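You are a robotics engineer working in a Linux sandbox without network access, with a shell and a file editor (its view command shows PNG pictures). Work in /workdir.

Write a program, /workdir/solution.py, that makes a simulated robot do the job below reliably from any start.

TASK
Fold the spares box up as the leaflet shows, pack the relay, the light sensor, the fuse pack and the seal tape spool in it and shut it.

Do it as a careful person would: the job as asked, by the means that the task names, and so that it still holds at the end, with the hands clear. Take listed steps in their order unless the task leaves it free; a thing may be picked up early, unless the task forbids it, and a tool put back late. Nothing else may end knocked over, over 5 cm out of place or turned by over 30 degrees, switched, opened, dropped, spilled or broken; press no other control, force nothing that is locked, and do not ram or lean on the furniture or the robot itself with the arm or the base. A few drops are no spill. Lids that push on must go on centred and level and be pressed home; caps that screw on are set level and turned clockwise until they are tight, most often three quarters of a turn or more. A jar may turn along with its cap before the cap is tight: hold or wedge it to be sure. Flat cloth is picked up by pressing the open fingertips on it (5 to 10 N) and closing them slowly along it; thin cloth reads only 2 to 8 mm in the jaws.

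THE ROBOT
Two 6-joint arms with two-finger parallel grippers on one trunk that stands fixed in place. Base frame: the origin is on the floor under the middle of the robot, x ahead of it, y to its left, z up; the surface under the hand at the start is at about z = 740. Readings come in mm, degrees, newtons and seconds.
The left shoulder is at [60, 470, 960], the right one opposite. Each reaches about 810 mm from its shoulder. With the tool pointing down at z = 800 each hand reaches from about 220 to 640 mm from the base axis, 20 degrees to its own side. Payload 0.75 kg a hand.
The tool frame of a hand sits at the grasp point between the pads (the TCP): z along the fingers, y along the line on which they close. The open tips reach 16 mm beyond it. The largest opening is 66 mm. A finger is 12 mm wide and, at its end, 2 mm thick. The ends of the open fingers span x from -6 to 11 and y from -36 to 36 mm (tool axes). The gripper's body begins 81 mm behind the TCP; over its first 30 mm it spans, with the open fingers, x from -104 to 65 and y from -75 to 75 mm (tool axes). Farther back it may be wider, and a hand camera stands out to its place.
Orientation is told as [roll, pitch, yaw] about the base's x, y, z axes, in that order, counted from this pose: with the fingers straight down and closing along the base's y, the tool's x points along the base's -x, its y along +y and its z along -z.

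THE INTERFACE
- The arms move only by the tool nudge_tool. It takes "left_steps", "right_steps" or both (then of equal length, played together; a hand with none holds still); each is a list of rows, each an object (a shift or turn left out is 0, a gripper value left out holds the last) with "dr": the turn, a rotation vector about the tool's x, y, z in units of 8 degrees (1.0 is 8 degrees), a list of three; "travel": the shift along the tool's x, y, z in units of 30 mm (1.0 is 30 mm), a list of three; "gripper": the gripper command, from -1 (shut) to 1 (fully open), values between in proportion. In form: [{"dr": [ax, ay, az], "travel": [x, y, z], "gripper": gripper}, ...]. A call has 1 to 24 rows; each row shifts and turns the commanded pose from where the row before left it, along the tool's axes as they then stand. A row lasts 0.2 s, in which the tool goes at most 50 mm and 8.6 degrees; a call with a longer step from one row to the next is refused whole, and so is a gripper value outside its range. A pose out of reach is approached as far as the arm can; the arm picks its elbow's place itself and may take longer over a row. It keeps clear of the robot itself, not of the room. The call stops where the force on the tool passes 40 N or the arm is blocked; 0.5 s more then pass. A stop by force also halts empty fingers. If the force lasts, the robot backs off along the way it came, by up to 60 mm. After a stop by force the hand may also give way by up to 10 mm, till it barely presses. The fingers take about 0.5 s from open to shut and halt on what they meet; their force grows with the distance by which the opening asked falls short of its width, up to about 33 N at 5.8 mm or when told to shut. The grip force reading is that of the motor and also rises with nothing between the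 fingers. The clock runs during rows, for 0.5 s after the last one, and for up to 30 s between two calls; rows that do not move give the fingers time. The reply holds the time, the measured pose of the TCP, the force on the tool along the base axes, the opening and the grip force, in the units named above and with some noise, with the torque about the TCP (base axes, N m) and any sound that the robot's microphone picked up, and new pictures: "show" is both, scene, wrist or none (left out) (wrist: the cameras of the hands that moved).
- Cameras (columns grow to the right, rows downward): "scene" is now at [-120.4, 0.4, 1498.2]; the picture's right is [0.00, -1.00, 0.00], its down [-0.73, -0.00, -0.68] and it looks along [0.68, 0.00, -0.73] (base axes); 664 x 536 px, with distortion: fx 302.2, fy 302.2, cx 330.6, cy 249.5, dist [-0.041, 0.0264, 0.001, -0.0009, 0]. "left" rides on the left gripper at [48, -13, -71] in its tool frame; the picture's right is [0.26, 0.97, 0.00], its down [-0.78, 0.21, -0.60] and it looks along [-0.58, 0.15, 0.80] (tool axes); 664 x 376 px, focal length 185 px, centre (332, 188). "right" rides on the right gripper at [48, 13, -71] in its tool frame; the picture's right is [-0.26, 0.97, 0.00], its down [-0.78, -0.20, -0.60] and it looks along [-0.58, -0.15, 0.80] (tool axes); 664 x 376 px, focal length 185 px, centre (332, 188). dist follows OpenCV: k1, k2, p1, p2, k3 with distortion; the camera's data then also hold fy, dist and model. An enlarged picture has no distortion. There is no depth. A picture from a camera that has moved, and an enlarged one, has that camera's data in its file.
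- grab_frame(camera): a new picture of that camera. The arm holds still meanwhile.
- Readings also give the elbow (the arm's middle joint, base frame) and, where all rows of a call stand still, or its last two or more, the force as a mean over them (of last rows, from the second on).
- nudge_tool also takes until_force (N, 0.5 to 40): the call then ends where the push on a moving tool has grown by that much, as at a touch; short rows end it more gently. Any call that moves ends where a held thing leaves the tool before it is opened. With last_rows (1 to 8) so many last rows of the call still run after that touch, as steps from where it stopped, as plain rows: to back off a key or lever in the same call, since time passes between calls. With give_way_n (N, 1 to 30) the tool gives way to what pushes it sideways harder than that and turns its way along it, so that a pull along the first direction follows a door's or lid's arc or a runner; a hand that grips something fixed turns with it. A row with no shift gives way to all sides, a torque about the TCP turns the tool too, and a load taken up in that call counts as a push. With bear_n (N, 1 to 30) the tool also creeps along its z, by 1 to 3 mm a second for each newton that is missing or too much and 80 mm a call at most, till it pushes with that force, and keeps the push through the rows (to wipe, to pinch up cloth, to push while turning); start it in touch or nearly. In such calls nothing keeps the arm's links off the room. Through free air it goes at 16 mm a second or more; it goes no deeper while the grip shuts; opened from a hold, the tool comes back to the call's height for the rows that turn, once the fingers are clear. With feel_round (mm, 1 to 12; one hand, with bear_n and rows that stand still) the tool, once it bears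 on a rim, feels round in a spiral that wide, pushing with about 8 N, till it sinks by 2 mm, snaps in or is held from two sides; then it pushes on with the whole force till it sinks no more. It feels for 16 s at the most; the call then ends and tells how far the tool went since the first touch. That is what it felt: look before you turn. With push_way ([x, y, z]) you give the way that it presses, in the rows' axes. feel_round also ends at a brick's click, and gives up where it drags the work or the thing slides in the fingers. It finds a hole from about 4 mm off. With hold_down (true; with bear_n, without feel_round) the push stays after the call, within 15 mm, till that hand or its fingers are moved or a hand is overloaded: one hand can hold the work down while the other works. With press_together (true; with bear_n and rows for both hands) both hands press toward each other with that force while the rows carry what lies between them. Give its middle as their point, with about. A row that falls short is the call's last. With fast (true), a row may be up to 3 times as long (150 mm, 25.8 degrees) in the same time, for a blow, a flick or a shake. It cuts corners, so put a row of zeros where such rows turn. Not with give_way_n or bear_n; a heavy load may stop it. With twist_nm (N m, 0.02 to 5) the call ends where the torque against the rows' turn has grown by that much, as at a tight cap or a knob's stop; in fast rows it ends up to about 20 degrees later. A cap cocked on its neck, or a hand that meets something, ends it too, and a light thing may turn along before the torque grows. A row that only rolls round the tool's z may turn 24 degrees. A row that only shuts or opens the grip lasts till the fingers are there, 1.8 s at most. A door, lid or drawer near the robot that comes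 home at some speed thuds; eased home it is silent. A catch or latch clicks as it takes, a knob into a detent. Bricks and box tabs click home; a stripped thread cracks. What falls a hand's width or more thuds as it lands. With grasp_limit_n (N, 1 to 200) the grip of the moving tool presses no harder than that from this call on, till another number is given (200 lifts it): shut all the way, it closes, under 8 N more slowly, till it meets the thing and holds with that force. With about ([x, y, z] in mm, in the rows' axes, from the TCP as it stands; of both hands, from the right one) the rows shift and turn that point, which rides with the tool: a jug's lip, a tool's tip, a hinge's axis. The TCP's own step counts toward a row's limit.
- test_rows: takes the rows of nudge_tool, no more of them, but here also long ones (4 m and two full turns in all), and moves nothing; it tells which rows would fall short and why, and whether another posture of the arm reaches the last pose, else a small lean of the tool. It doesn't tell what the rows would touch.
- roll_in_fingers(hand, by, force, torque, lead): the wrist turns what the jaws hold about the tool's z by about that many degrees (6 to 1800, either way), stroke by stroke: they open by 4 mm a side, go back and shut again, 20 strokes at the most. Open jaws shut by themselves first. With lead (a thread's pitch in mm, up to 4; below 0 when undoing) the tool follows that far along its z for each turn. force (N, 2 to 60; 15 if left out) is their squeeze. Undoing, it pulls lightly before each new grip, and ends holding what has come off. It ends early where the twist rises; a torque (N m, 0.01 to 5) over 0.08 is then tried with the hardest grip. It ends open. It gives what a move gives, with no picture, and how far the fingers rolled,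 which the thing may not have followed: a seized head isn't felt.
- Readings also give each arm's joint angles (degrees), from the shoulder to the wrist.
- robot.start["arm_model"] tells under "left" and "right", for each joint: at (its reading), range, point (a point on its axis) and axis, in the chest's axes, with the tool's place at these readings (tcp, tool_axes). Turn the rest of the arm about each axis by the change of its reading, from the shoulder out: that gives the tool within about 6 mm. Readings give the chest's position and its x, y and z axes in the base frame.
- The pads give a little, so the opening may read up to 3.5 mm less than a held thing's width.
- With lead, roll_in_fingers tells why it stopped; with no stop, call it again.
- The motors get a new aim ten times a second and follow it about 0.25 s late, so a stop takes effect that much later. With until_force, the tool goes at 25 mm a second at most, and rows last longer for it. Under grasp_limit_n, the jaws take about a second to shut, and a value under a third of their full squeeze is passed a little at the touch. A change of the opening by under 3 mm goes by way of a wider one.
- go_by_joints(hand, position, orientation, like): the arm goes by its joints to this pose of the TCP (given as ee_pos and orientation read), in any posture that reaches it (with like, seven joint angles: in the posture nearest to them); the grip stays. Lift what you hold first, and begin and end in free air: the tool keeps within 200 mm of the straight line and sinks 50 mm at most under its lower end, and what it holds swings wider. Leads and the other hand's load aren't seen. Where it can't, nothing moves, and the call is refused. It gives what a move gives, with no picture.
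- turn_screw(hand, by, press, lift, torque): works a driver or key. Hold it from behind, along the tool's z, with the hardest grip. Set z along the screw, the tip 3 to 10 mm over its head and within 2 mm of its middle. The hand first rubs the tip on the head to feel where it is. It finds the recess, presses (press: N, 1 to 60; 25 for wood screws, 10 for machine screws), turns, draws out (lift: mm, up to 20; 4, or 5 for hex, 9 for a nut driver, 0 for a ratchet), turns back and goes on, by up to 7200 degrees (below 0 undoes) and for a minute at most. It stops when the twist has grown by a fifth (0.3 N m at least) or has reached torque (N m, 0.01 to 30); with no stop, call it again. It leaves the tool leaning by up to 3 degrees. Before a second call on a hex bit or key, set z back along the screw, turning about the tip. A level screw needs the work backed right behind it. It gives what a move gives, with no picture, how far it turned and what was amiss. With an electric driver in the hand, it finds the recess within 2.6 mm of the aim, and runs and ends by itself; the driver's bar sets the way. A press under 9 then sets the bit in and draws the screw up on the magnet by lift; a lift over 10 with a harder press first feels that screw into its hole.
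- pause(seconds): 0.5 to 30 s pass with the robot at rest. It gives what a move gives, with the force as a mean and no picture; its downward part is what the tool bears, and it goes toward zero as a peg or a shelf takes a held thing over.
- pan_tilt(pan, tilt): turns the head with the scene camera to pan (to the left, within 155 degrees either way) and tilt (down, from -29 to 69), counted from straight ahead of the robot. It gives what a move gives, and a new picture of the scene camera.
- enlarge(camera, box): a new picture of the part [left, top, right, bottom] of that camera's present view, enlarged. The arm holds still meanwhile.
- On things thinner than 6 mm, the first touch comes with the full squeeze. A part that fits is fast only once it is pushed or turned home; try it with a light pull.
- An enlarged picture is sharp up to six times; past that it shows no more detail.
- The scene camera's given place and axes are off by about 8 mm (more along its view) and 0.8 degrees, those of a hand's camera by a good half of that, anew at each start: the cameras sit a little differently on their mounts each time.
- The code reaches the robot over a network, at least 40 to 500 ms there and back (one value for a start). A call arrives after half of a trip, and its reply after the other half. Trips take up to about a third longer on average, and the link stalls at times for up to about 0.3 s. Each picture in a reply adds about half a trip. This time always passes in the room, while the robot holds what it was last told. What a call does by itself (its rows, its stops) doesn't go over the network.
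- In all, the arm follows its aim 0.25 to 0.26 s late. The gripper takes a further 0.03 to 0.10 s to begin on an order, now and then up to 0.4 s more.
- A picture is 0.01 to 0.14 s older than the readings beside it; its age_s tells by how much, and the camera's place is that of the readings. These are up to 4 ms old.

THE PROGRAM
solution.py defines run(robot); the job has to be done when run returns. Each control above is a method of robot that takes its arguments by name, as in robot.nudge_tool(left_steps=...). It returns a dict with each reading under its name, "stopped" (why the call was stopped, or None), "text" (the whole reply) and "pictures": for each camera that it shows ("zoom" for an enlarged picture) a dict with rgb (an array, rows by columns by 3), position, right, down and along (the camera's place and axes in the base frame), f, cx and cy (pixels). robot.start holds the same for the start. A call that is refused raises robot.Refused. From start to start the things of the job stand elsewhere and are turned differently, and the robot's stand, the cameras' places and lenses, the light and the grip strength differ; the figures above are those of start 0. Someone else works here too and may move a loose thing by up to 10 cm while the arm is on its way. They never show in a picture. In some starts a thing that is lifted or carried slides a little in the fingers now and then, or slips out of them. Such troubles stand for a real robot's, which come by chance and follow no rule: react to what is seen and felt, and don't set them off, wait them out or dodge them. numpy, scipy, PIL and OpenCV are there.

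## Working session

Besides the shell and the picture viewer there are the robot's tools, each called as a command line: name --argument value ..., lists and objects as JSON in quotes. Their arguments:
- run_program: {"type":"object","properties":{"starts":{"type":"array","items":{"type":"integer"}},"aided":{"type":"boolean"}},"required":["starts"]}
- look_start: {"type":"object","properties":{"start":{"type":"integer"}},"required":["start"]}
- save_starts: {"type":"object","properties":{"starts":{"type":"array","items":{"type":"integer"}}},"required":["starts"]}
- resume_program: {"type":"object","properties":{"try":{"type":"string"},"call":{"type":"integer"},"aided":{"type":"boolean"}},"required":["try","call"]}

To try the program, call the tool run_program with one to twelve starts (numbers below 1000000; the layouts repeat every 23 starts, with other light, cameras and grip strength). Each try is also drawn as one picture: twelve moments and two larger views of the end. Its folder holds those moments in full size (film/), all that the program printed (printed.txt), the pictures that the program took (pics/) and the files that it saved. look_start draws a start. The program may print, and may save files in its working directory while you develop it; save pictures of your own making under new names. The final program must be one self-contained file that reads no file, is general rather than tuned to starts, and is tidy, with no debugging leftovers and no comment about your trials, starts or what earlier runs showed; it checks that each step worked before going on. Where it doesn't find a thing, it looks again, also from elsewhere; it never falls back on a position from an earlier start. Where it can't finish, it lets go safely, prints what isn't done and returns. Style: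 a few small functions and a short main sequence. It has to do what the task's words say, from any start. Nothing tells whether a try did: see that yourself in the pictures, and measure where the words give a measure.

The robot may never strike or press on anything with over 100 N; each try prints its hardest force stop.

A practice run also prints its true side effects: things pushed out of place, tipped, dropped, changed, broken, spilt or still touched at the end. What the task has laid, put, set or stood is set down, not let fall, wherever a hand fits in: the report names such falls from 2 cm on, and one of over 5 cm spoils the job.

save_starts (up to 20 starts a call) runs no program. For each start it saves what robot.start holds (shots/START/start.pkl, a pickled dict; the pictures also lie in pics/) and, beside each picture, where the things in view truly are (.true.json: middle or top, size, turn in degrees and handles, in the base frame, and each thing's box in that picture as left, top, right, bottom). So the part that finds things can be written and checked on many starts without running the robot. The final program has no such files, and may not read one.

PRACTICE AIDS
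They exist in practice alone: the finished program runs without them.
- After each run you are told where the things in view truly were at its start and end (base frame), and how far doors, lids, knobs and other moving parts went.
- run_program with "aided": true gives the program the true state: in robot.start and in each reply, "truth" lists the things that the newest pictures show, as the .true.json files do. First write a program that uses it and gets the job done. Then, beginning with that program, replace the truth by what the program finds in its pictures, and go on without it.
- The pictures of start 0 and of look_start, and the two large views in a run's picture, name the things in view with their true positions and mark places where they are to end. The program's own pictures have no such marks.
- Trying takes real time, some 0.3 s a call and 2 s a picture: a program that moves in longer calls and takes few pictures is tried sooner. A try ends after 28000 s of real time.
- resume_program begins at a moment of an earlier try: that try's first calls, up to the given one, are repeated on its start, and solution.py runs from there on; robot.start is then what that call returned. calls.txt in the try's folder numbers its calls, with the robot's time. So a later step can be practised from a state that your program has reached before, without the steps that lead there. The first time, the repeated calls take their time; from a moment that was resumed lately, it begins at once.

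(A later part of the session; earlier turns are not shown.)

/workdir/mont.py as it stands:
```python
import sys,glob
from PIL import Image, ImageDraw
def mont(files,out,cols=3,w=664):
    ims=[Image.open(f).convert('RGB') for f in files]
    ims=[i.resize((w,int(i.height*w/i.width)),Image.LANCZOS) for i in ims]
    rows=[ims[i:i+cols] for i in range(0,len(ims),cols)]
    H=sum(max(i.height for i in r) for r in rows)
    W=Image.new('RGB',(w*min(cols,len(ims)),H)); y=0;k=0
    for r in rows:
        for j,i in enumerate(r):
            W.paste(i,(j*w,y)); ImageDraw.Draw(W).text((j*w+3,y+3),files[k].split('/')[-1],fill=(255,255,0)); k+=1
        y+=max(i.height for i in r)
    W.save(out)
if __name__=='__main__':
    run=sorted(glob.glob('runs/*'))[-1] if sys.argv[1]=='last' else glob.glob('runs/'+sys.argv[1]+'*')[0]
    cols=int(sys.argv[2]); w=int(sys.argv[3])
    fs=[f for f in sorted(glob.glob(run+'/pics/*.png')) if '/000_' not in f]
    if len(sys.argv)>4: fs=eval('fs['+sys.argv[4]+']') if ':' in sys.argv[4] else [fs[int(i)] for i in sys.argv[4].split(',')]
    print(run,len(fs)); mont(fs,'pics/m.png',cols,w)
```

run_program --starts '[0]' --aided true

```text
start 0: the program ran to its end; ended at 70 s after 47 calls; force stops 1, the hardest at 40 N; side effects: none; picture: runs/004_start0/film.png
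truly, at the start (base frame, mm): spares box middle [466.0, -14.0, 741.0], turned 164.0 degrees; relay middle [506.0, 218.0, 750.0], turned 64.0 degrees; spares box inside top [465.0, -15.0, 743.0], turned 164.0 degrees; light sensor middle [516.0, 350.0, 749.0], turned -75.0 degrees; fuse pack middle [489.0, -383.0, 749.0], turned 138.0 degrees; seal tape spool middle [345.0, -340.0, 748.0], turned 47.0 degrees; spares box right front ear middle [386.0, 110.0, 741.0], turned to -0.0 degrees (shut 90.0, open 0.0); spares box inner wall middle [506.0, 131.0, 741.0], turned to 0.0 degrees (shut 90.0, open 0.0); spares box wall top middle [499.0, 105.0, 741.0], turned to -0.0 degrees (shut 90.0, open 0.0); spares box front wall middle [492.0, 79.0, 741.0], turned to -0.0 degrees (shut 90.0, open 0.0); spares box right side middle [359.0, 16.0, 741.0], turned to 0.0 degrees (shut 90.0, open 0.0); spares box right lid wing middle [318.0, -169.0, 741.0], turned to 0.0 degrees (shut 90.0, open 0.0); spares box right back ear middle [333.0, -75.0, 741.0], turned to 0.0 degrees (shut 90.0, open 0.0); spares box lid middle [415.0, -193.0, 741.0], turned to -0.0 degrees (shut 90.0, open 0.0); spares box left front ear middle [598.0, 50.0, 741.0], turned to -0.0 degrees (shut 90.0, open 0.0); spares box lid flap middle [392.0, -276.0, 741.0], turned to 0.0 degrees (shut 90.0, open 0.0)
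truly, at the end (base frame, mm): spares box middle [473.0, -1.0, 742.0], turned 166.0 degrees; relay middle [506.0, 218.0, 750.0], turned 64.0 degrees; spares box inside top [472.0, -2.0, 743.0], turned 166.0 degrees; light sensor middle [516.0, 350.0, 749.0], turned -75.0 degrees; fuse pack middle [489.0, -383.0, 749.0], turned 138.0 degrees; seal tape spool middle [345.0, -340.0, 748.0], turned 47.0 degrees; spares box lid middle [429.0, -182.0, 741.0], turned to 0.1 degrees (shut 90.0, open 0.0); spares box lid flap middle [408.0, -265.0, 742.0], turned to 0.2 degrees (shut 90.0, open 0.0); spares box left lid wing middle [525.0, -208.0, 742.0], turned to 0.4 degrees (shut 90.0, open 0.0); spares box right lid wing middle [331.0, -161.0, 742.0], turned to 0.2 degrees (shut 90.0, open 0.0); spares box back wall middle [450.0, -94.0, 742.0], turned to -0.1 degrees (shut 90.0, open 0.0); spares box left back ear middle [558.0, -120.0, 742.0], turned to -0.0 degrees (shut 90.0, open 0.0); spares box right back ear middle [343.0, -67.0, 742.0], turned to 0.0 degrees (shut 90.0, open 0.0); spares box left side middle [580.0, -27.0, 742.0], turned to 0.0 degrees (shut 90.0, open 0.0); spares box right side middle [365.0, 25.0, 742.0], turned to 0.0 degrees (shut 90.0, open 0.0); spares box front wall middle [496.0, 92.0, 742.0], turned to 0.0 degrees (shut 90.0, open 0.0)
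truly, parts that move: spares box right front ear turns from 90 (shut) to 0 (open) degrees: -0 at the start, -0 to -0 on the way, -0 at the end; spares box inner wall turns from 90 (shut) to 0 (open) degrees: 0 at the start, 0 to 0 on the way, 0 at the end; spares box wall top turns from 90 (shut) to 0 (open) degrees: -0 at the start, -0 to -0 on the way, -0 at the end; spares box front wall turns from 90 (shut) to 0 (open) degrees: -0 at the start, -0 to -0 on the way, 0 at the end; spares box right side turns from 90 (shut) to 0 (open) degrees: 0 at the start, 0 to 0 on the way, 0 at the end; spares box right lid wing turns from 90 (shut) to 0 (open) degrees: 0 at the start, 0 to 0.2 on the way, 0.2 at the end; spares box right back ear turns from 90 (shut) to 0 (open) degrees: 0 at the start, 0 to 0 on the way, 0 at the end; spares box lid turns from 90 (shut) to 0 (open) degrees: -0 at the start, -0 to 0.1 on the way, 0.1 at the end
, 0.0]}]
t=42.9 right at [ 425.  -195.8  797.4] [ 21.2 -16.4  -0.2] err [ 3.   4.2 17.4] [ 1.2 -1.4  0.1] F [1.5, -0.2, -0.4] gap 0.0
t=44.4 right at [ 425.1 -196.6  797.4] [ 21.1 -16.3  -0.1] err [ 1.1  3.4 17.4] [ 1.1 -1.3  0.2] F [-1.0, -0.7, -0.7] gap 0.0
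t=45.8 right at [ 427.1 -196.7  798.8] [ 21.2 -16.4  -0.2] err [ 1.1  3.3 18.8] [ 1.2 -1.4  0.1] F [-1.2, -1.4, -0.9] gap 0.0
t=47.2 right at [ 429.5 -196.1  800.6] [ 21.3 -16.5  -0.2] err [ 1.5  3.9 20.6] [ 1.2 -1.5  0.2] F [-0.9, 0.3, 0.7] gap 0.0
t=48.6 right at [ 429.8 -196.   800.9] [ 21.4 -16.5  -0.4] err [ 3.8  4.  20.9] [ 1.3 -1.5 -0. ] F [0.1, 0.9, -1.1] gap 0.0
t=50.1 right at [ 430.3 -195.9  801.2] [ 21.5 -16.6  -0.6] err [ 6.3  4.1 21.2] [ 1.4 -1.6 -0.2] F [1.3, 0.9, -1.0] gap 0.0
t=51.5 right at [ 429.2 -197.2  799.9] [ 21.4 -16.5  -0.7] err [ 7.2  2.8 19.9] [ 1.3 -1.5 -0.3] F [2.2, 0.9, -1.1] gap 0.0
t=53.0 right at [ 426.2 -197.7  798. ] [ 21.3 -16.3  -0.8] err [ 6.2  2.3 18. ] [ 1.2 -1.3 -0.4] F [1.5, 0.9, -0.9] gap 0.0
t=54.4 right at [ 424.4 -197.5  798. ] [ 21.3 -16.2  -0.8] err [ 6.4  2.5 18. ] [ 1.2 -1.2 -0.5] F [2.1, -0.5, -3.0] gap 0.0
t=55.9 right at [ 422.9 -197.6  798.1] [ 21.3 -16.2  -0.8] err [ 6.9  2.4 18.1] [ 1.2 -1.2 -0.5] F [2.3, 1.5, -1.4] gap 0.0
t=57.3 right at [ 422.6 -197.9  798. ] [ 21.1 -16.2  -0.6] err [ 2.6  0.1 18. ] [ 1.1 -1.2 -0.3] F [-0.7, -0.6, -0.4] gap 0.0
t=58.7 right at [ 423.3 -196.7  798.8] [ 21.1 -16.3  -0.7] err [ 3.3 -0.7 18.8] [ 1.1 -1.3 -0.4] F [-0.5, -0.3, -0.6] gap 0.0
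t=60.2 right at [ 424.1 -194.2  800.5] [ 21.3 -16.4  -0.8] err [ 4.1 -0.2 20.5] [ 1.2 -1.4 -0.4] F [-0.8, -0.3, -0.7] gap 0.0
t=61.6 right at [ 424.6 -192.5  801. ] [ 21.3 -16.5  -0.8] err [ 4.6 -0.5 21. ] [ 1.2 -1.5 -0.4] F [-1.4, -1.0, 0.0] gap 0.0
t=63.1 right at [ 424.8 -192.   801.7] [ 21.4 -16.5  -0.9] err [ 4.8  2.  21.7] [ 1.3 -1.5 -0.5] F [0.0, 0.0, -0.6] gap 0.0
t=64.5 right at [ 424.9 -191.3  802. ] [ 21.6 -16.6  -0.8] err [ 4.9  4.7 22. ] [ 1.5 -1.6 -0.4] F [0.9, 0.5, 0.6] gap 0.0
t=66.0 right at [ 425.2 -191.7  802.1] [ 21.6 -16.7  -0.6] err [ 5.2  6.3 22.1] [ 1.5 -1.7 -0.2] F [1.6, 1.4, -0.1] gap 0.0
t=67.5 right at [ 425.6 -194.   801.3] [ 21.6 -16.6  -0.6] err [ 5.6  6.  21.3] [ 1.5 -1.6 -0.2] F [1.2, 0.9, 0.2] gap 0.0
t=68.9 right at [ 424.4 -196.3  799.8] [ 21.5 -16.4  -0.6] err [ 4.4  5.7 19.8] [ 1.4 -1.4 -0.2] F [0.1, 0.3, -0.7] gap 0.0
t=70.3 right at [ 425.2 -197.9  799.8] [ 21.5 -16.5  -0.6] err [ 5.2  6.1 19.8] [ 1.4 -1.5 -0.2] F [1.7, 0.3, -0.6] gap 0.0
```

```bash
cd /workdir; head -36 runs/004_start0/printed.txt | cut -c1-220; python3 mont.py last 3 664
```

```text
t=2.1 left at [302.2 326.6 999.5] [-0.2 -0.2  0. ] err [ 2.2 -3.4 -0.5] [-0.2 -0.2 -0. ] F [0.9, -1.1, 0.5] gap 66.4
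[-0.   1.  -0.2]
[[-0.6  0.8 -0. ]
 [ 0.2  0.1  1. ]
 [ 0.8  0.6 -0.2]]
t=6.8 right at [298.4 -98.7 990.1] [ 70.5  49.8 -14.3] err [-1.6  1.3 -9.9] [-1.1  1.   0.6] F [2.8, 1.1, -1.1] gap 66.0
[36.1, 6.5, 0.0, 130.2, 108.2, 57.1, 3.2]
[[-0.6  0.8 -0. ]
 [ 0.2  0.1  1. ]
 [ 0.8  0.6 -0.2]]
t=10.2 right at [298.8 -99.3 989.8] [ 70.4  49.8 -14.5] err [ -1.2   0.7 -10.2] [-1.1  1.   0.5] F [1.3, 1.0, -1.2] gap 0.0
[36.1, 6.4, 0.0, 130.3, 108.4, 57.0, 3.2]
[[ 0.8  0.6 -0. ]
 [ 0.1 -0.2  1. ]
 [ 0.6 -0.8 -0.2]]
t=14.3 right at [299.3 -99.7 990.5] [ -74.1   37.7 -169.8] err [-0.7  0.3 -9.5] [-1.1  0.8  0.2] F [1.5, -0.3, -0.5] gap 0.0
[36.1, 6.2, 0.0, 130.5, 108.6, 56.7, 92.9]
t=19.9 right at [ 414.2 -205.8  772.9] [ 19.4 -13.9  -0.3] err [-5.8 -5.8 -7.1] [-0.6  1.1 -0.4] F [-1.1, -1.5, 1.3] gap 0.0
t=21.3 right at [ 414.7 -205.3  759.1] [ 19.3 -14.    0.1] err [-5.3 -5.3 -5.9] [-0.7  1.  -0.1] F [-1.7, -1.3, 2.3] gap 0.0
t=22.7 right at [ 416.4 -204.1  758.4] [ 19.7 -14.3  -0.4] err [-3.6 -4.1 -1.6] [-0.3  0.7 -0.5] F [-5.0, -3.8, 10.1] gap 0.0
t=24.2 right at [ 417.7 -203.   758.5] [ 19.9 -14.5  -0.4] err [-2.3 -3.   1.5] [-0.1  0.5 -0.4] F [-5.9, -5.3, 13.9] gap 0.0
t=25.7 right at [ 419.  -201.7  758.4] [ 20.1 -14.8  -0.4] err [-1.  -1.7  4.4] [ 0.1  0.2 -0.4] F [-7.5, -6.0, 18.3] gap 0.0
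t=27.1 right at [ 420.2 -200.4  758.4] [ 20.4 -15.1  -0.4] err [ 0.2 -0.4  7.4] [ 0.4 -0.1 -0.3] F [-8.4, -6.8, 21.6] gap 0.0
t=28.5 right at [ 421.2 -199.8  758.2] [ 20.7 -15.4  -0.5] err [ 1.2  0.2 10.2] [ 0.7 -0.4 -0.3] F [-8.8, -7.8, 24.2] gap 0.0
t=30.0 right at [ 422.4 -198.3  758.2] [ 21.  -15.8  -0.6] err [ 2.4  1.7 13.2] [ 1.  -0.8 -0.3] F [-10.9, -8.3, 29.2] gap 0.0
t=31.4 right at [ 424.2 -197.2  758.4] [ 21.3 -16.1  -0.7] err [ 4.2  2.8 16.4] [ 1.2 -1.1 -0.4] F [-11.3, -8.1, 31.2] gap 0.0
t=32.9 right at [ 425.2 -196.4  758.3] [ 21.5 -16.4  -0.7] err [ 5.2  3.6 19.3] [ 1.4 -1.4 -0.3] F [-11.4, -9.5, 34.6] gap 0.0
STOP stopped in row 3 (right hand): the force on the tool passed its limit at 40 N (the readings are from after the stop); the commanded pose is now the measured one
t=34.2 right at [ 427.8 -191.9  761.3] [ 21.9 -17.2  -0.4] err [ 7.8  8.1 25.3] [ 1.8 -2.2  0.1] F [0.0, -0.4, 0.0] gap 0.0
t=35.7 right at [ 426.2 -194.1  759.8] [ 21.4 -16.6  -0.3] err [ 6.2  5.9 17.8] [ 1.3 -1.6  0.1] F [0.1, -0.1, -1.6] gap 0.0
t=37.1 right at [ 425.5 -194.2  765.5] [ 21.3 -16.5  -0.2] err [ 5.5  5.8 17.5] [ 1.2 -1.5  0.2] F [1.3, 1.3, -2.1] gap 0.0
t=38.6 right at [ 425.8 -194.4  771.4] [ 21.3 -16.5  -0.2] err [ 5.8  5.6 17.4] [ 1.2 -1.5  0.2] F [1.1, 1.4, -1.0] gap 0.0
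t=40.0 right at [ 425.6 -194.9  777.5] [ 21.2 -16.4  -0.3] err [ 5.6  5.1 17.5] [ 1.2 -1.4  0. ] F [1.0, 0.5, -1.3] gap 0.0
t=41.5 right at [ 425.1 -194.8  797.8] [ 21.3 -16.5  -0.3] err [ 5.1  5.2 17.8] [ 1.2 -1.5  0.1] F [1.6, 1.0, -1.6] gap 0.0
[{'name': 'spares box', 'centre': [473.0, -1.0, 742.0], 'size': [173.0, 143.0, 3.0], 'yaw': 166.0, 'tilt': 0, 'foot_top_z': [740.0, 743.0]}, {'name': 'relay', 'centre': [506.0, 218.0, 750.0], 'size': [43.0, 27.0, 21.0], 
t=42.9 right at [ 425.  -195.8  797.4] [ 21.2 -16.4  -0.2] err [ 3.   4.2 17.4] [ 1.2 -1.4  0.1] F [1.5, -0.2, -0.4] gap 0.0
runs/004_start0 3
```

View /workdir/pics/m.png

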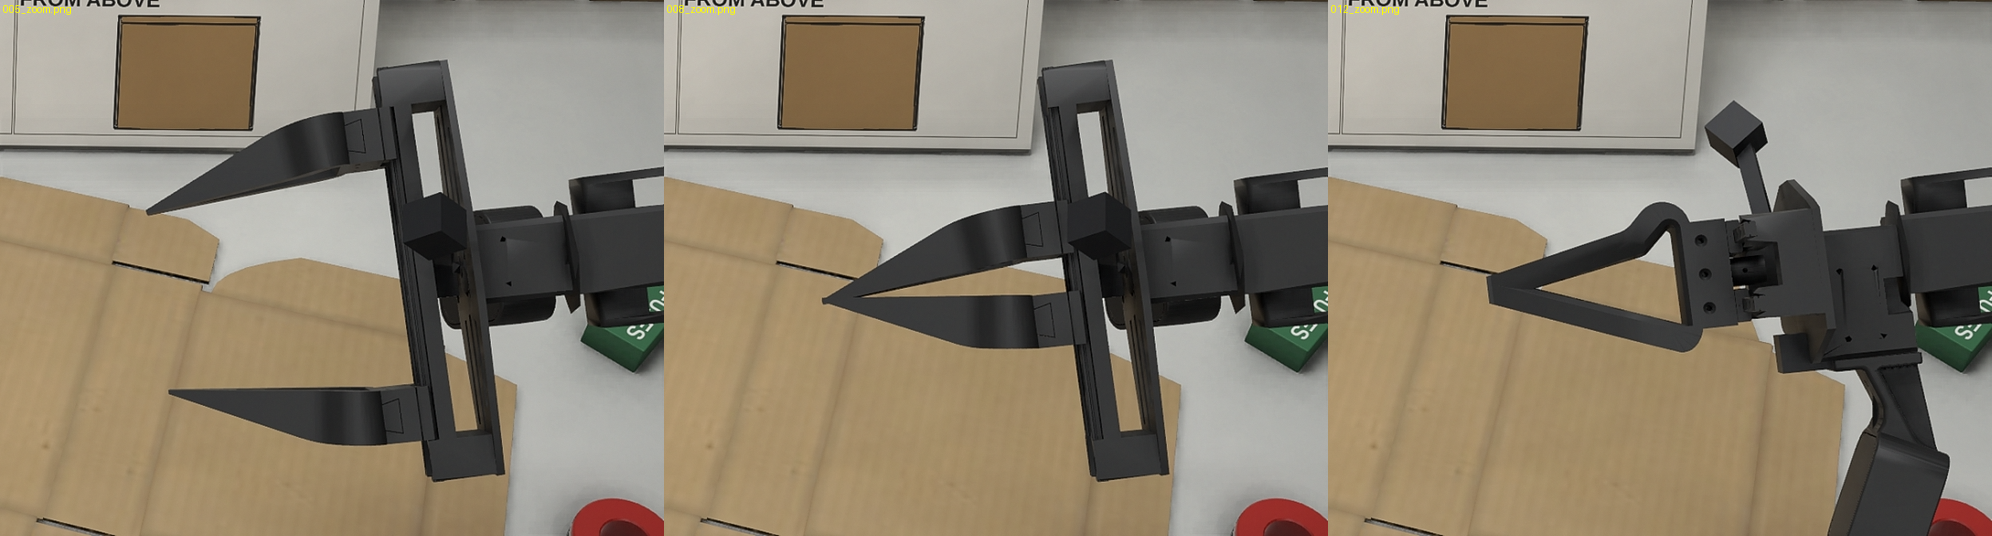

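```bash
cd /workdir; cat > dev/lib.py <<'EOF'
import numpy as np, pickle, cv2
from scipy.spatial.transform import Rotation as Rot
np.set_printoptions(precision=1, suppress=True, linewidth=200)
R0=np.diag([-1.,1,-1])
HANDS=('left','right')
def ori(o): return Rot.from_euler('xyz',o,degrees=True).as_matrix()@R0
def rpy(R): return Rot.from_matrix(R@R0).as_euler('xyz',degrees=True)
def Rz(a): return Rot.from_euler('z',a,degrees=True).as_matrix()
def Ry(a): return Rot.from_euler('y',a,degrees=True).as_matrix()
def Rx(a): return Rot.from_euler('x',a,degrees=True).as_matrix()
def V(*a): return np.array(a,float)
def aim(z,x):
    z=np.array(z,float); z/=np.linalg.norm(z); x=np.array(x,float); x=x-z*(x@z); x/=np.linalg.norm(x)
    return np.stack([x,np.cross(z,x),z],1)
def lean(az,tilt,roll=0):
    "fingers lean towards azimuth az by tilt; roll 0: jaws close level, camera underneath"
    return Rz(az)@Ry(-tilt)@R0@Rz(roll)
def proj(c,P):
    d=np.array(P)-c['position']; z=d@c['along']
    return np.stack([d@c['right']/z*c['f']+c['cx'],d@c['down']/z*c['f']+c['cy']],-1)
TIP=V(0,0,16)
class Bot:
    def __init__(s,robot,state=None):
        s.r=robot; s.last=robot.start
        s.cmd={h:s.pose(h) for h in HANDS}; s.bias={h:np.zeros(3) for h in HANDS}; s.goal=dict(s.cmd)
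        s.cam=robot.start['pictures'].get('scene'); s.quiet=False
    def pose(s,h):
        R=ori(s.last[h+'_orientation']); return np.array(s.last[h+'_ee_pos'])+R@TIP,R
    def move(s,step=25,turn=7,grip=None,hold=0,**kw):
        ways={h:kw.pop(h) for h in HANDS if h in kw}
        rows={h:[] for h in ways}
        for k in range(len(next(iter(ways.values())))):
            n=1
            for h in ways:
                p,R=s.cmd[h]; q,Q=ways[h][k]
                n=max(n,np.linalg.norm(q+s.bias[h]-Q@TIP-p+R@TIP)/step,np.degrees(Rot.from_matrix(R.T@Q).magnitude())/turn)
            n=int(np.ceil(n))
            for h in ways:
                p,R=s.cmd[h]; q,Q=ways[h][k]; s.goal[h]=(np.array(q,float),Q); q=q+s.bias[h]
                rv=Rot.from_matrix(R.T@Q).as_rotvec()/n; d=(q-p)/n
                for i in range(n):
                    R1=R@Rot.from_rotvec(rv).as_matrix()
                    row={'travel':list(R.T@(d-(R1-R)@TIP)/30),'dr':list(np.degrees(rv)/8)}
                    if grip is not None: row['gripper']=grip[h] if isinstance(grip,dict) else grip
                    rows[h].append(row); R=R1
                s.cmd[h]=(q,Q)
        for h in rows: rows[h]+=[{}]*hold
        for i in range(0,len(rows[h]),24):
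            s.last=s.r.nudge_tool(**{h+'_steps':rows[h][i:i+24] for h in rows},**kw)
            if s.last['stopped']:
                print('STOP',s.last['stopped'])
                for h in rows: s.cmd[h]=s.pose(h)
                break
            t=s.last['text'].split('\n')
            for l in t:
                if not l.startswith(('t:','left_','right_','chest','head','left joints','right joints')): print('  NOTE',l[:300])
        if not s.quiet:
            for h in rows: s.rep(h)
    def settle(s,*hs,n=3,tol=1.):
        q=s.quiet; s.quiet=True
        for i in range(n):
            e={h:s.goal[h][0]-s.pose(h)[0] for h in hs}
            if max(np.linalg.norm(v) for v in e.values())<tol: break
            for h in hs: s.bias[h]=s.bias[h]+e[h]
            s.move(**{h:[s.goal[h]] for h in hs},hold=1)
        s.quiet=q
        if not q:
            for h in hs: s.rep(h)
    def rep(s,h):
        p,R=s.pose(h); q,Q=s.goal[h]
        print(f"t={s.last['t']:.0f}",h[0],p,'err',p-q,np.degrees(Rot.from_matrix(R@Q.T).as_rotvec()).round(),'F',np.round(s.last[h+'_contact_force']),s.ang())
    def truth(s): return {t['name'].replace('spares box ',''):t for t in s.last.get('truth',[])}
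    def ang(s):
        T=s.truth(); b=T.get('spares box')
        return (f"box {[int(v) for v in b['centre']]} {b['yaw']:.0f} t{b['tilt']} " if b else '')+' '.join(''.join(w[0] for w in n.split())+f":{t['now']:.0f}" for n,t in T.items() if abs(t.get('now',0))>1)
    def box(s):
        b=s.truth()['spares box']; c=V(b['centre'][0],b['centre'][1],740); return c,Rz(b['yaw'])
    def zoom(s,P,w=70):
        x,y=proj(s.cam,P); return s.r.enlarge(camera='scene',box=[int(x-w),int(y-w*.8),int(x+w),int(y+w*.8)])
EOF
cat > dev/e3.py <<'EOF'
def run(robot):
    b=Bot(robot); c,B=b.box(); W=lambda *p: c+B@V(*p)
    L=lean(-70,35); R=lean(5,30)
    b.move(left=[(W(0,-30,100),L)],right=[(W(150,10,100),R)],grip=-1)
    b.zoom(c,90)
    b.move(left=[(W(0,-30,15),L)],right=[(W(145,10,15),R)]); b.settle('left','right')
    b.move(left=[(W(0,-30,-8),L)],right=[(W(145,10,-1),R)],step=8,hold=1)
    b.move(right=[(W(126,10,0),R)],step=4,hold=1)
    b.zoom(W(130,10,0),40)
    for w in (3,6,9,12,16):
        b.move(right=[(W(126-w/3,10,w),R)],hold=1)
    b.zoom(W(130,10,0),40)
    for u,w in ((110,22),(100,30),(88,35)):
        b.move(right=[(W(u,10,w),R)],step=6,hold=1)
    b.zoom(W(100,10,0),60)
    b.move(right=[(W(150,10,35),R)],hold=3)
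    for u,w in ((75,35),(60,30),(50,20)):
        b.move(right=[(W(100,10,35),R),(W(u,10,w),R)],step=10,hold=1)
        b.move(right=[(W(100,10,35),R),(W(150,10,35),R)],hold=3)
    for i in range(3):
        b.last=robot.pause(seconds=10); print(b.ang())
    b.zoom(W(100,10,0),60)
EOF
cat dev/lib.py dev/e3.py > solution.py
```

```text
(no output)
```

run_program --starts '[0]' --aided true

```text
start 0: the program ran to its end; ended at 77 s after 30 calls; force stops 0; side effects: kit box is still touched; picture: runs/005_start0/film.png
truly, at the start (base frame, mm): spares box middle [466.0, -14.0, 741.0], turned 164.0 degrees; relay middle [506.0, 218.0, 750.0], turned 64.0 degrees; spares box inside top [465.0, -15.0, 743.0], turned 164.0 degrees; light sensor middle [516.0, 350.0, 749.0], turned -75.0 degrees; fuse pack middle [489.0, -383.0, 749.0], turned 138.0 degrees; seal tape spool middle [345.0, -340.0, 748.0], turned 47.0 degrees; spares box right front ear middle [386.0, 110.0, 741.0], turned to -0.0 degrees (shut 90.0, open 0.0); spares box inner wall middle [506.0, 131.0, 741.0], turned to 0.0 degrees (shut 90.0, open 0.0); spares box wall top middle [499.0, 105.0, 741.0], turned to -0.0 degrees (shut 90.0, open 0.0); spares box front wall middle [492.0, 79.0, 741.0], turned to -0.0 degrees (shut 90.0, open 0.0); spares box right side middle [359.0, 16.0, 741.0], turned to 0.0 degrees (shut 90.0, open 0.0); spares box right lid wing middle [318.0, -169.0, 741.0], turned to 0.0 degrees (shut 90.0, open 0.0); spares box right back ear middle [333.0, -75.0, 741.0], turned to 0.0 degrees (shut 90.0, open 0.0); spares box lid middle [415.0, -193.0, 741.0], turned to -0.0 degrees (shut 90.0, open 0.0); spares box left front ear middle [598.0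, 50.0, 741.0], turned to -0.0 degrees (shut 90.0, open 0.0); spares box lid flap middle [392.0, -276.0, 741.0], turned to 0.0 degrees (shut 90.0, open 0.0)
truly, at the end (base frame, mm): spares box middle [471.0, -19.0, 741.0], turned 165.0 degrees; relay middle [506.0, 218.0, 750.0], turned 64.0 degrees; spares box inside top [470.0, -21.0, 743.0], turned 165.0 degrees; light sensor middle [516.0, 350.0, 749.0], turned -75.0 degrees; fuse pack middle [489.0, -383.0, 749.0], turned 138.0 degrees; seal tape spool middle [345.0, -340.0, 748.0], turned 47.0 degrees; spares box front wall middle [496.0, 73.0, 742.0], turned to 0.0 degrees (shut 90.0, open 0.0); spares box right side middle [364.0, 10.0, 741.0], turned to 0.0 degrees (shut 90.0, open 0.0); spares box wall top middle [503.0, 100.0, 742.0], turned to -0.0 degrees (shut 90.0, open 0.0); spares box right back ear middle [339.0, -82.0, 742.0], turned to 0.0 degrees (shut 90.0, open 0.0); spares box inner wall middle [510.0, 126.0, 742.0], turned to -0.0 degrees (shut 90.0, open 0.0); spares box right front ear middle [389.0, 104.0, 742.0], turned to 0.0 degrees (shut 90.0, open 0.0); spares box left side middle [578.0, -48.0, 742.0], turned to 0.1 degrees (shut 90.0, open 0.0); spares box left front ear middle [603.0, 46.0, 742.0], turned to 0.1 degrees (shut 90.0, open 0.0); spares box back wall middle [446.0, -112.0, 741.0], turned to 0.0 degrees (shut 90.0, open 0.0); spares box left back ear middle [553.0, -140.0, 742.0], turned to 0.0 degrees (shut 90.0, open 0.0)
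truly, parts that move: spares box right front ear turns from 90 (shut) to 0 (open) degrees: -0 at the start, -0 to -0 on the way, 0 at the end; spares box inner wall turns from 90 (shut) to 0 (open) degrees: 0 at the start, 0 to 0 on the way, -0 at the end; spares box wall top turns from 90 (shut) to 0 (open) degrees: -0 at the start, -0 to -0 on the way, -0 at the end; spares box front wall turns from 90 (shut) to 0 (open) degrees: -0 at the start, -0 to -0 on the way, 0 at the end; spares box right side turns from 90 (shut) to 0 (open) degrees: 0 at the start, 0 to 0.1 on the way, 0 at the end; spares box right lid wing turns from 90 (shut) to 0 (open) degrees: 0 at the start, 0 to 0 on the way, 0 at the end; spares box right back ear turns from 90 (shut) to 0 (open) degrees: 0 at the start, 0 to 0 on the way, 0 at the end; spares box lid turns from 90 (shut) to 0 (open) degrees: -0 at the start, -0 to -0 on the way, -0 at the end
.  0.  0.] F [-1. -3. -0.] box [466, -14, 741] 164 t0 
t=5 l [474.8  11.8 760.9] err [ 0.5 -3.   5.9] [-0. -0. -0.] F [ 1. -0.  1.] box [466, -14, 741] 164 t0 
t=5 r [324.2  20.6 760. ] err [0.3 4.2 5. ] [ 0. -0.  0.] F [-0.  0.  1.] box [466, -14, 741] 164 t0 
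t=9 l [474.9  15.1 754.1] err [ 0.6  0.3 -0.9] [-0. -0. -0.] F [ 0. -0.  0.] box [466, -14, 741] 164 t0 
t=9 r [324.   15.8 753.4] err [ 0.1 -0.5 -1.6] [-0. -1.  0.] F [-0.  1.  0.] box [466, -14, 741] 164 t0 
t=11 l [478.2  11.5 748.7] err [ 3.9 -3.3 16.7] [-1. -1. -0.] F [-5.  4. 14.] box [469, -18, 741] 165 t0 
t=11 r [324.2  15.2 745.2] err [ 0.3 -1.2  6.2] [ 0. -0.  0.] F [-4. -5.  8.] box [469, -18, 741] 165 t0 
t=13 r [324.2  15.7 745.1] err [-18.    4.6   5.1] [-0. -0.  1.] F [-10. -10.  16.] box [469, -18, 741] 165 t0 
t=14 r [324.2  15.7 745.1] err [-18.9   4.9   2.1] [-0. -0.  2.] F [-10.  -7.  14.] box [469, -18, 741] 165 t0 
t=16 r [324.2  15.7 745.1] err [-19.9   5.1  -0.9] [-1. -0.  2.] F [-8. -5. 11.] box [469, -18, 741] 165 t0 
t=17 r [345.9   5.8 745.4] err [ 0.9 -4.5 -3.6] [-0. -0. -0.] F [-1. -1.  1.] box [470, -18, 741] 165 t0 
t=18 r [345.7   5.7 745.3] err [-0.3 -4.3 -6.7] [-1. -0.  0.] F [0. 1. 0.] box [470, -18, 741] 165 t0 
t=19 r [345.3   5.1 745.1] err [ -2.   -4.6 -10.9] [-1. -0.  0.] F [-0.  2.  0.] box [470, -18, 741] 165 t0 
t=22 r [351.1   1.6 748.1] err [ -6.4  -5.1 -13.9] [-1.  0.  1.] F [-0.  0. -1.] box [470, -18, 741] 165 t0 
t=23 r [363.6  -5.1 754.2] err [ -3.5  -9.  -15.8] [-2.  0.  0.] F [-1. -1. -2.] box [470, -18, 741] 165 t0 
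t=25 r [375.1  -8.8 759.3] err [ -3.6  -9.4 -15.7] [-2.  0.  0.] F [ 0. -1. -1.] box [470, -18, 741] 165 t0 
t=27 r [321.1  11.9 763.5] err [  2.   -5.8 -11.5] [-1. -0.  0.] F [ 0.  2. -2.] box [470, -18, 741] 165 t0 
t=30 r [390.   -9.6 770.5] err [-1.2 -6.6 -4.5] [-1. -0. -0.] F [-3. -1.  0.] box [470, -18, 741] 165 t0 
t=32 r [320.7  12.  763.8] err [  1.6  -5.8 -11.2] [-1.  0.  0.] F [ 1.  3. -2.] box [470, -19, 741] 165 t0 
t=36 r [403.7 -13.4 768.8] err [-1.9 -6.3 -1.2] [-0. -0. -0.] F [-2. -3.  0.] box [470, -19, 741] 165 t0 
t=38 r [320.1  11.8 763.1] err [  1.   -5.9 -11.9] [-1. -0.  0.] F [ 2.  2. -1.] box [470, -19, 741] 165 t0 
t=42 r [413.6 -15.4 758.6] err [-1.6 -5.6 -1.4] [-0. -0. -0.] F [-2. -2.  1.] box [470, -19, 741] 165 t0 
t=44 r [320.6  11.1 762.4] err [  1.5  -6.6 -12.6] [-1. -0.  0.] F [ 2.  3. -1.] box [470, -19, 741] 165 t0 
box [471, -19, 741] 165 t0 
box [471, -19, 741] 165 t0 
box [471, -19, 741] 165 t0
```

```bash
cd /workdir; cat $(ls -d runs/* | tail -1)/printed.txt | head -22;  python3 mont.py last 3 560
```

```text
t=3 l [471.4  15.5 839.5] err [-2.9  0.6 -0.5] [ 0.  0. -0.] F [-3.  2.  1.] box [466, -14, 741] 164 t0 
t=3 r [319.5  14.2 839.6] err [ 0.5 -3.6 -0.4] [-1.  0.  0.] F [-1. -3. -0.] box [466, -14, 741] 164 t0 
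t=5 l [474.8  11.8 760.9] err [ 0.5 -3.   5.9] [-0. -0. -0.] F [ 1. -0.  1.] box [466, -14, 741] 164 t0 
t=5 r [324.2  20.6 760. ] err [0.3 4.2 5. ] [ 0. -0.  0.] F [-0.  0.  1.] box [466, -14, 741] 164 t0 
t=9 l [474.9  15.1 754.1] err [ 0.6  0.3 -0.9] [-0. -0. -0.] F [ 0. -0.  0.] box [466, -14, 741] 164 t0 
t=9 r [324.   15.8 753.4] err [ 0.1 -0.5 -1.6] [-0. -1.  0.] F [-0.  1.  0.] box [466, -14, 741] 164 t0 
t=11 l [478.2  11.5 748.7] err [ 3.9 -3.3 16.7] [-1. -1. -0.] F [-5.  4. 14.] box [469, -18, 741] 165 t0 
t=11 r [324.2  15.2 745.2] err [ 0.3 -1.2  6.2] [ 0. -0.  0.] F [-4. -5.  8.] box [469, -18, 741] 165 t0 
t=13 r [324.2  15.7 745.1] err [-18.    4.6   5.1] [-0. -0.  1.] F [-10. -10.  16.] box [469, -18, 741] 165 t0 
t=14 r [324.2  15.7 745.1] err [-18.9   4.9   2.1] [-0. -0.  2.] F [-10.  -7.  14.] box [469, -18, 741] 165 t0 
t=16 r [324.2  15.7 745.1] err [-19.9   5.1  -0.9] [-1. -0.  2.] F [-8. -5. 11.] box [469, -18, 741] 165 t0 
t=17 r [345.9   5.8 745.4] err [ 0.9 -4.5 -3.6] [-0. -0. -0.] F [-1. -1.  1.] box [470, -18, 741] 165 t0 
t=18 r [345.7   5.7 745.3] err [-0.3 -4.3 -6.7] [-1. -0.  0.] F [0. 1. 0.] box [470, -18, 741] 165 t0 
t=19 r [345.3   5.1 745.1] err [ -2.   -4.6 -10.9] [-1. -0.  0.] F [-0.  2.  0.] box [470, -18, 741] 165 t0 
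t=22 r [351.1   1.6 748.1] err [ -6.4  -5.1 -13.9] [-1.  0.  1.] F [-0.  0. -1.] box [470, -18, 741] 165 t0 
t=23 r [363.6  -5.1 754.2] err [ -3.5  -9.  -15.8] [-2.  0.  0.] F [-1. -1. -2.] box [470, -18, 741] 165 t0 
t=25 r [375.1  -8.8 759.3] err [ -3.6  -9.4 -15.7] [-2.  0.  0.] F [ 0. -1. -1.] box [470, -18, 741] 165 t0 
t=27 r [321.1  11.9 763.5] err [  2.   -5.8 -11.5] [-1. -0.  0.] F [ 0.  2. -2.] box [470, -18, 741] 165 t0 
t=30 r [390.   -9.6 770.5] err [-1.2 -6.6 -4.5] [-1. -0. -0.] F [-3. -1.  0.] box [470, -18, 741] 165 t0 
t=32 r [320.7  12.  763.8] err [  1.6  -5.8 -11.2] [-1.  0.  0.] F [ 1.  3. -2.] box [470, -19, 741] 165 t0 
t=36 r [403.7 -13.4 768.8] err [-1.9 -6.3 -1.2] [-0. -0. -0.] F [-2. -3.  0.] box [470, -19, 741] 165 t0 
t=38 r [320.1  11.8 763.1] err [  1.   -5.9 -11.9] [-1. -0.  0.] F [ 2.  2. -1.] box [470, -19, 741] 165 t0 
runs/005_start0 5
```

View /workdir/pics/m.png

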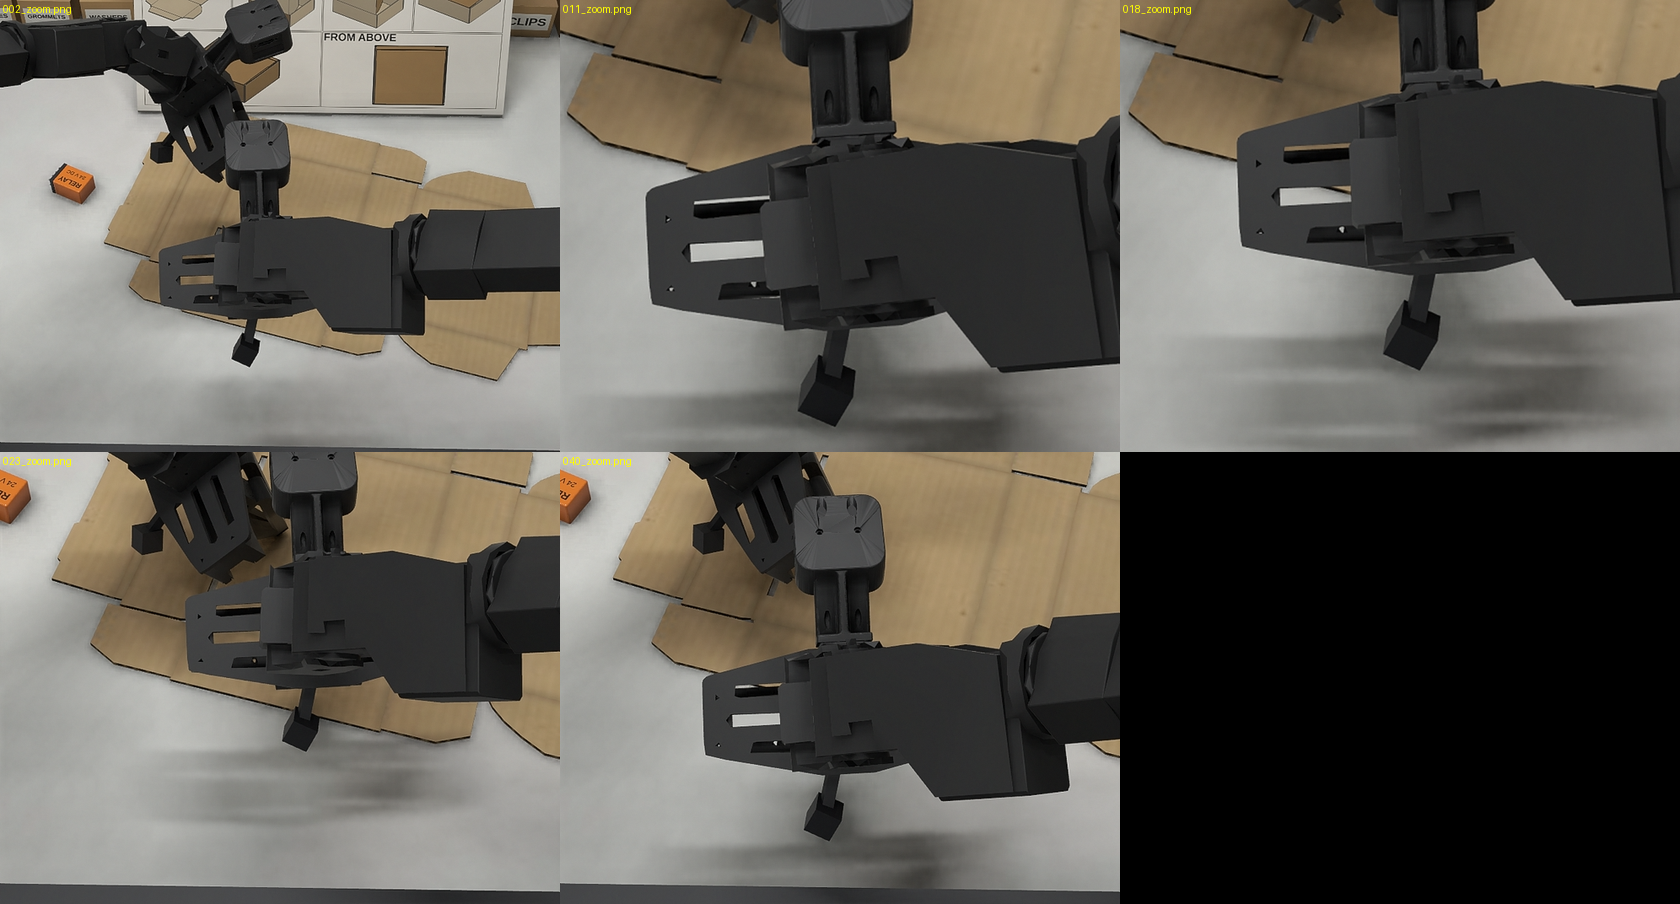

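```bash
cd /workdir; cat > dev/kin.py <<'EOF'
SH={'left':V(60,470,960),'right':V(60,-470,960)}
SG={'left':V(-1,1,1,-1,1,-1),'right':np.ones(6)}
LO=V(-175,-104,2,-175,-105,-175); HI=V(175,70,178,175,126,175)
def joints(h,r): return np.delete(r[h+'_joint angles'],2)*SG[h]
def frames(h,q):
    A=Rz(q[0]); U=A@Ry(q[1]); F=U@Ry(q[2]); G=F@Rz(q[3]); H=G@Ry(q[4]); R=H@Rz(q[5])
    e=SH[h]+U@V(59.55,0,300); w=e+F[:,2]*300
    return [SH[h],SH[h],e,w,w,w],[A[:,2],A[:,1],A[:,1],F[:,2],G[:,1],R[:,2]],R
def fk(h,q,ext=16):
    P,_,R=frames(h,q); return P[3]+R[:,2]*(200+ext),R
def ik(h,p,R,near=None,ext=16):
    w=p-R[:,2]*(200+ext)-SH[h]; az=np.degrees(np.arctan2(w[1],w[0])); r=np.hypot(w[0],w[1]); d=np.linalg.norm(w)
    a=np.hypot(59.55,300)
    if d>a+300: return None
    el=np.degrees(np.arctan2(r,w[2])); up=el-np.degrees(np.arccos((a*a+d*d-300**2)/(2*a*d))); fo=el+np.degrees(np.arccos((300**2+d*d-a*a)/(600*d)))
    q1=up-np.degrees(np.arctan2(59.55,300)); M=(Rz(az)@Ry(fo)).T@R
    b=np.degrees(np.arccos(np.clip(M[2,2],-1,1))); al=np.degrees(np.arctan2(M[1,2],M[0,2])); ga=np.degrees(np.arctan2(M[2,1],-M[2,0]))
    wr=lambda x:(x+180)%360-180
    c=[V(az,q1,fo-q1,al,b,ga),V(az,q1,fo-q1,wr(al+180),-b,wr(ga+180))]
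    return c[0] if near is None else min(c,key=lambda q:np.abs(q-near).sum())
def jac(h,q,ext=16):
    P,A,R=frames(h,q); t=P[3]+R[:,2]*(200+ext)
    return np.array([np.r_[np.cross(a,t-p),a] for p,a in zip(P,A)]).T
EOF
cat > dev/e4.py <<'EOF'
def run(robot):
    b=Bot(robot); b.quiet=True; c,B=b.box(); W=lambda *p: c+B@V(*p)
    rng=np.random.default_rng(int(c[0])); log=[]; pics=[]
    def rec(h):
        log.append(dict(h=h,cmd=b.cmd[h],q=joints(h,b.last),pose=b.pose(h),F=b.last[h+'_contact_force'],T=b.last[h+'_wrist_torque']))
    park={'left':(V(300,330,1000),ori([0,0,0])),'right':(V(300,-330,1000),ori([0,0,0]))}
    b.move(left=[park['left']],right=[park['right']],grip=1,step=45)
    pics.append(dict(h='scene',pic=b.zoom(W(0,50,0),105)['pictures']['zoom'],truth=b.truth()))
    for h,s in (('left',-1),('right',1)):
        n=0
        while n<16:
            p=V(rng.uniform(300,480),rng.uniform(-120,120)-s*40,rng.uniform(800,900)); R=lean(s*rng.uniform(10,110),rng.uniform(0,40),rng.uniform(-100,100))
            q=ik(h,p,R)
            if q is None or (q<LO+15).any() or (q>HI-12).any() or q[2]<25 or q[4]<20: continue
            cam=p+R@V(48,s*13,-87); d=R@V(-.15,-s*.1,1); hit=cam+d*(740-cam[2])/d[2]
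            if np.linalg.norm(hit-W(0,50,0))>130: continue
            n+=1
            b.move(**{h:[(p,R)]},step=45,hold=2); rec(h)
            r=robot.grab_frame(camera=h); pics.append(dict(h=h,pic=r['pictures'][h],q=joints(h,b.last),pose=b.pose(h),i=len(log)-1))
            for k in range(2):
                b.move(**{h:[(p+rng.normal(0,12,3),R)]},hold=1); rec(h)
        b.move(**{h:[park[h]]},step=45)
    pickle.dump(dict(log=log,pics=pics,start=robot.start),open('cal.pkl','wb'))
EOF
cat dev/lib.py dev/kin.py dev/e4.py > solution.py
```

```text
(no output)
```

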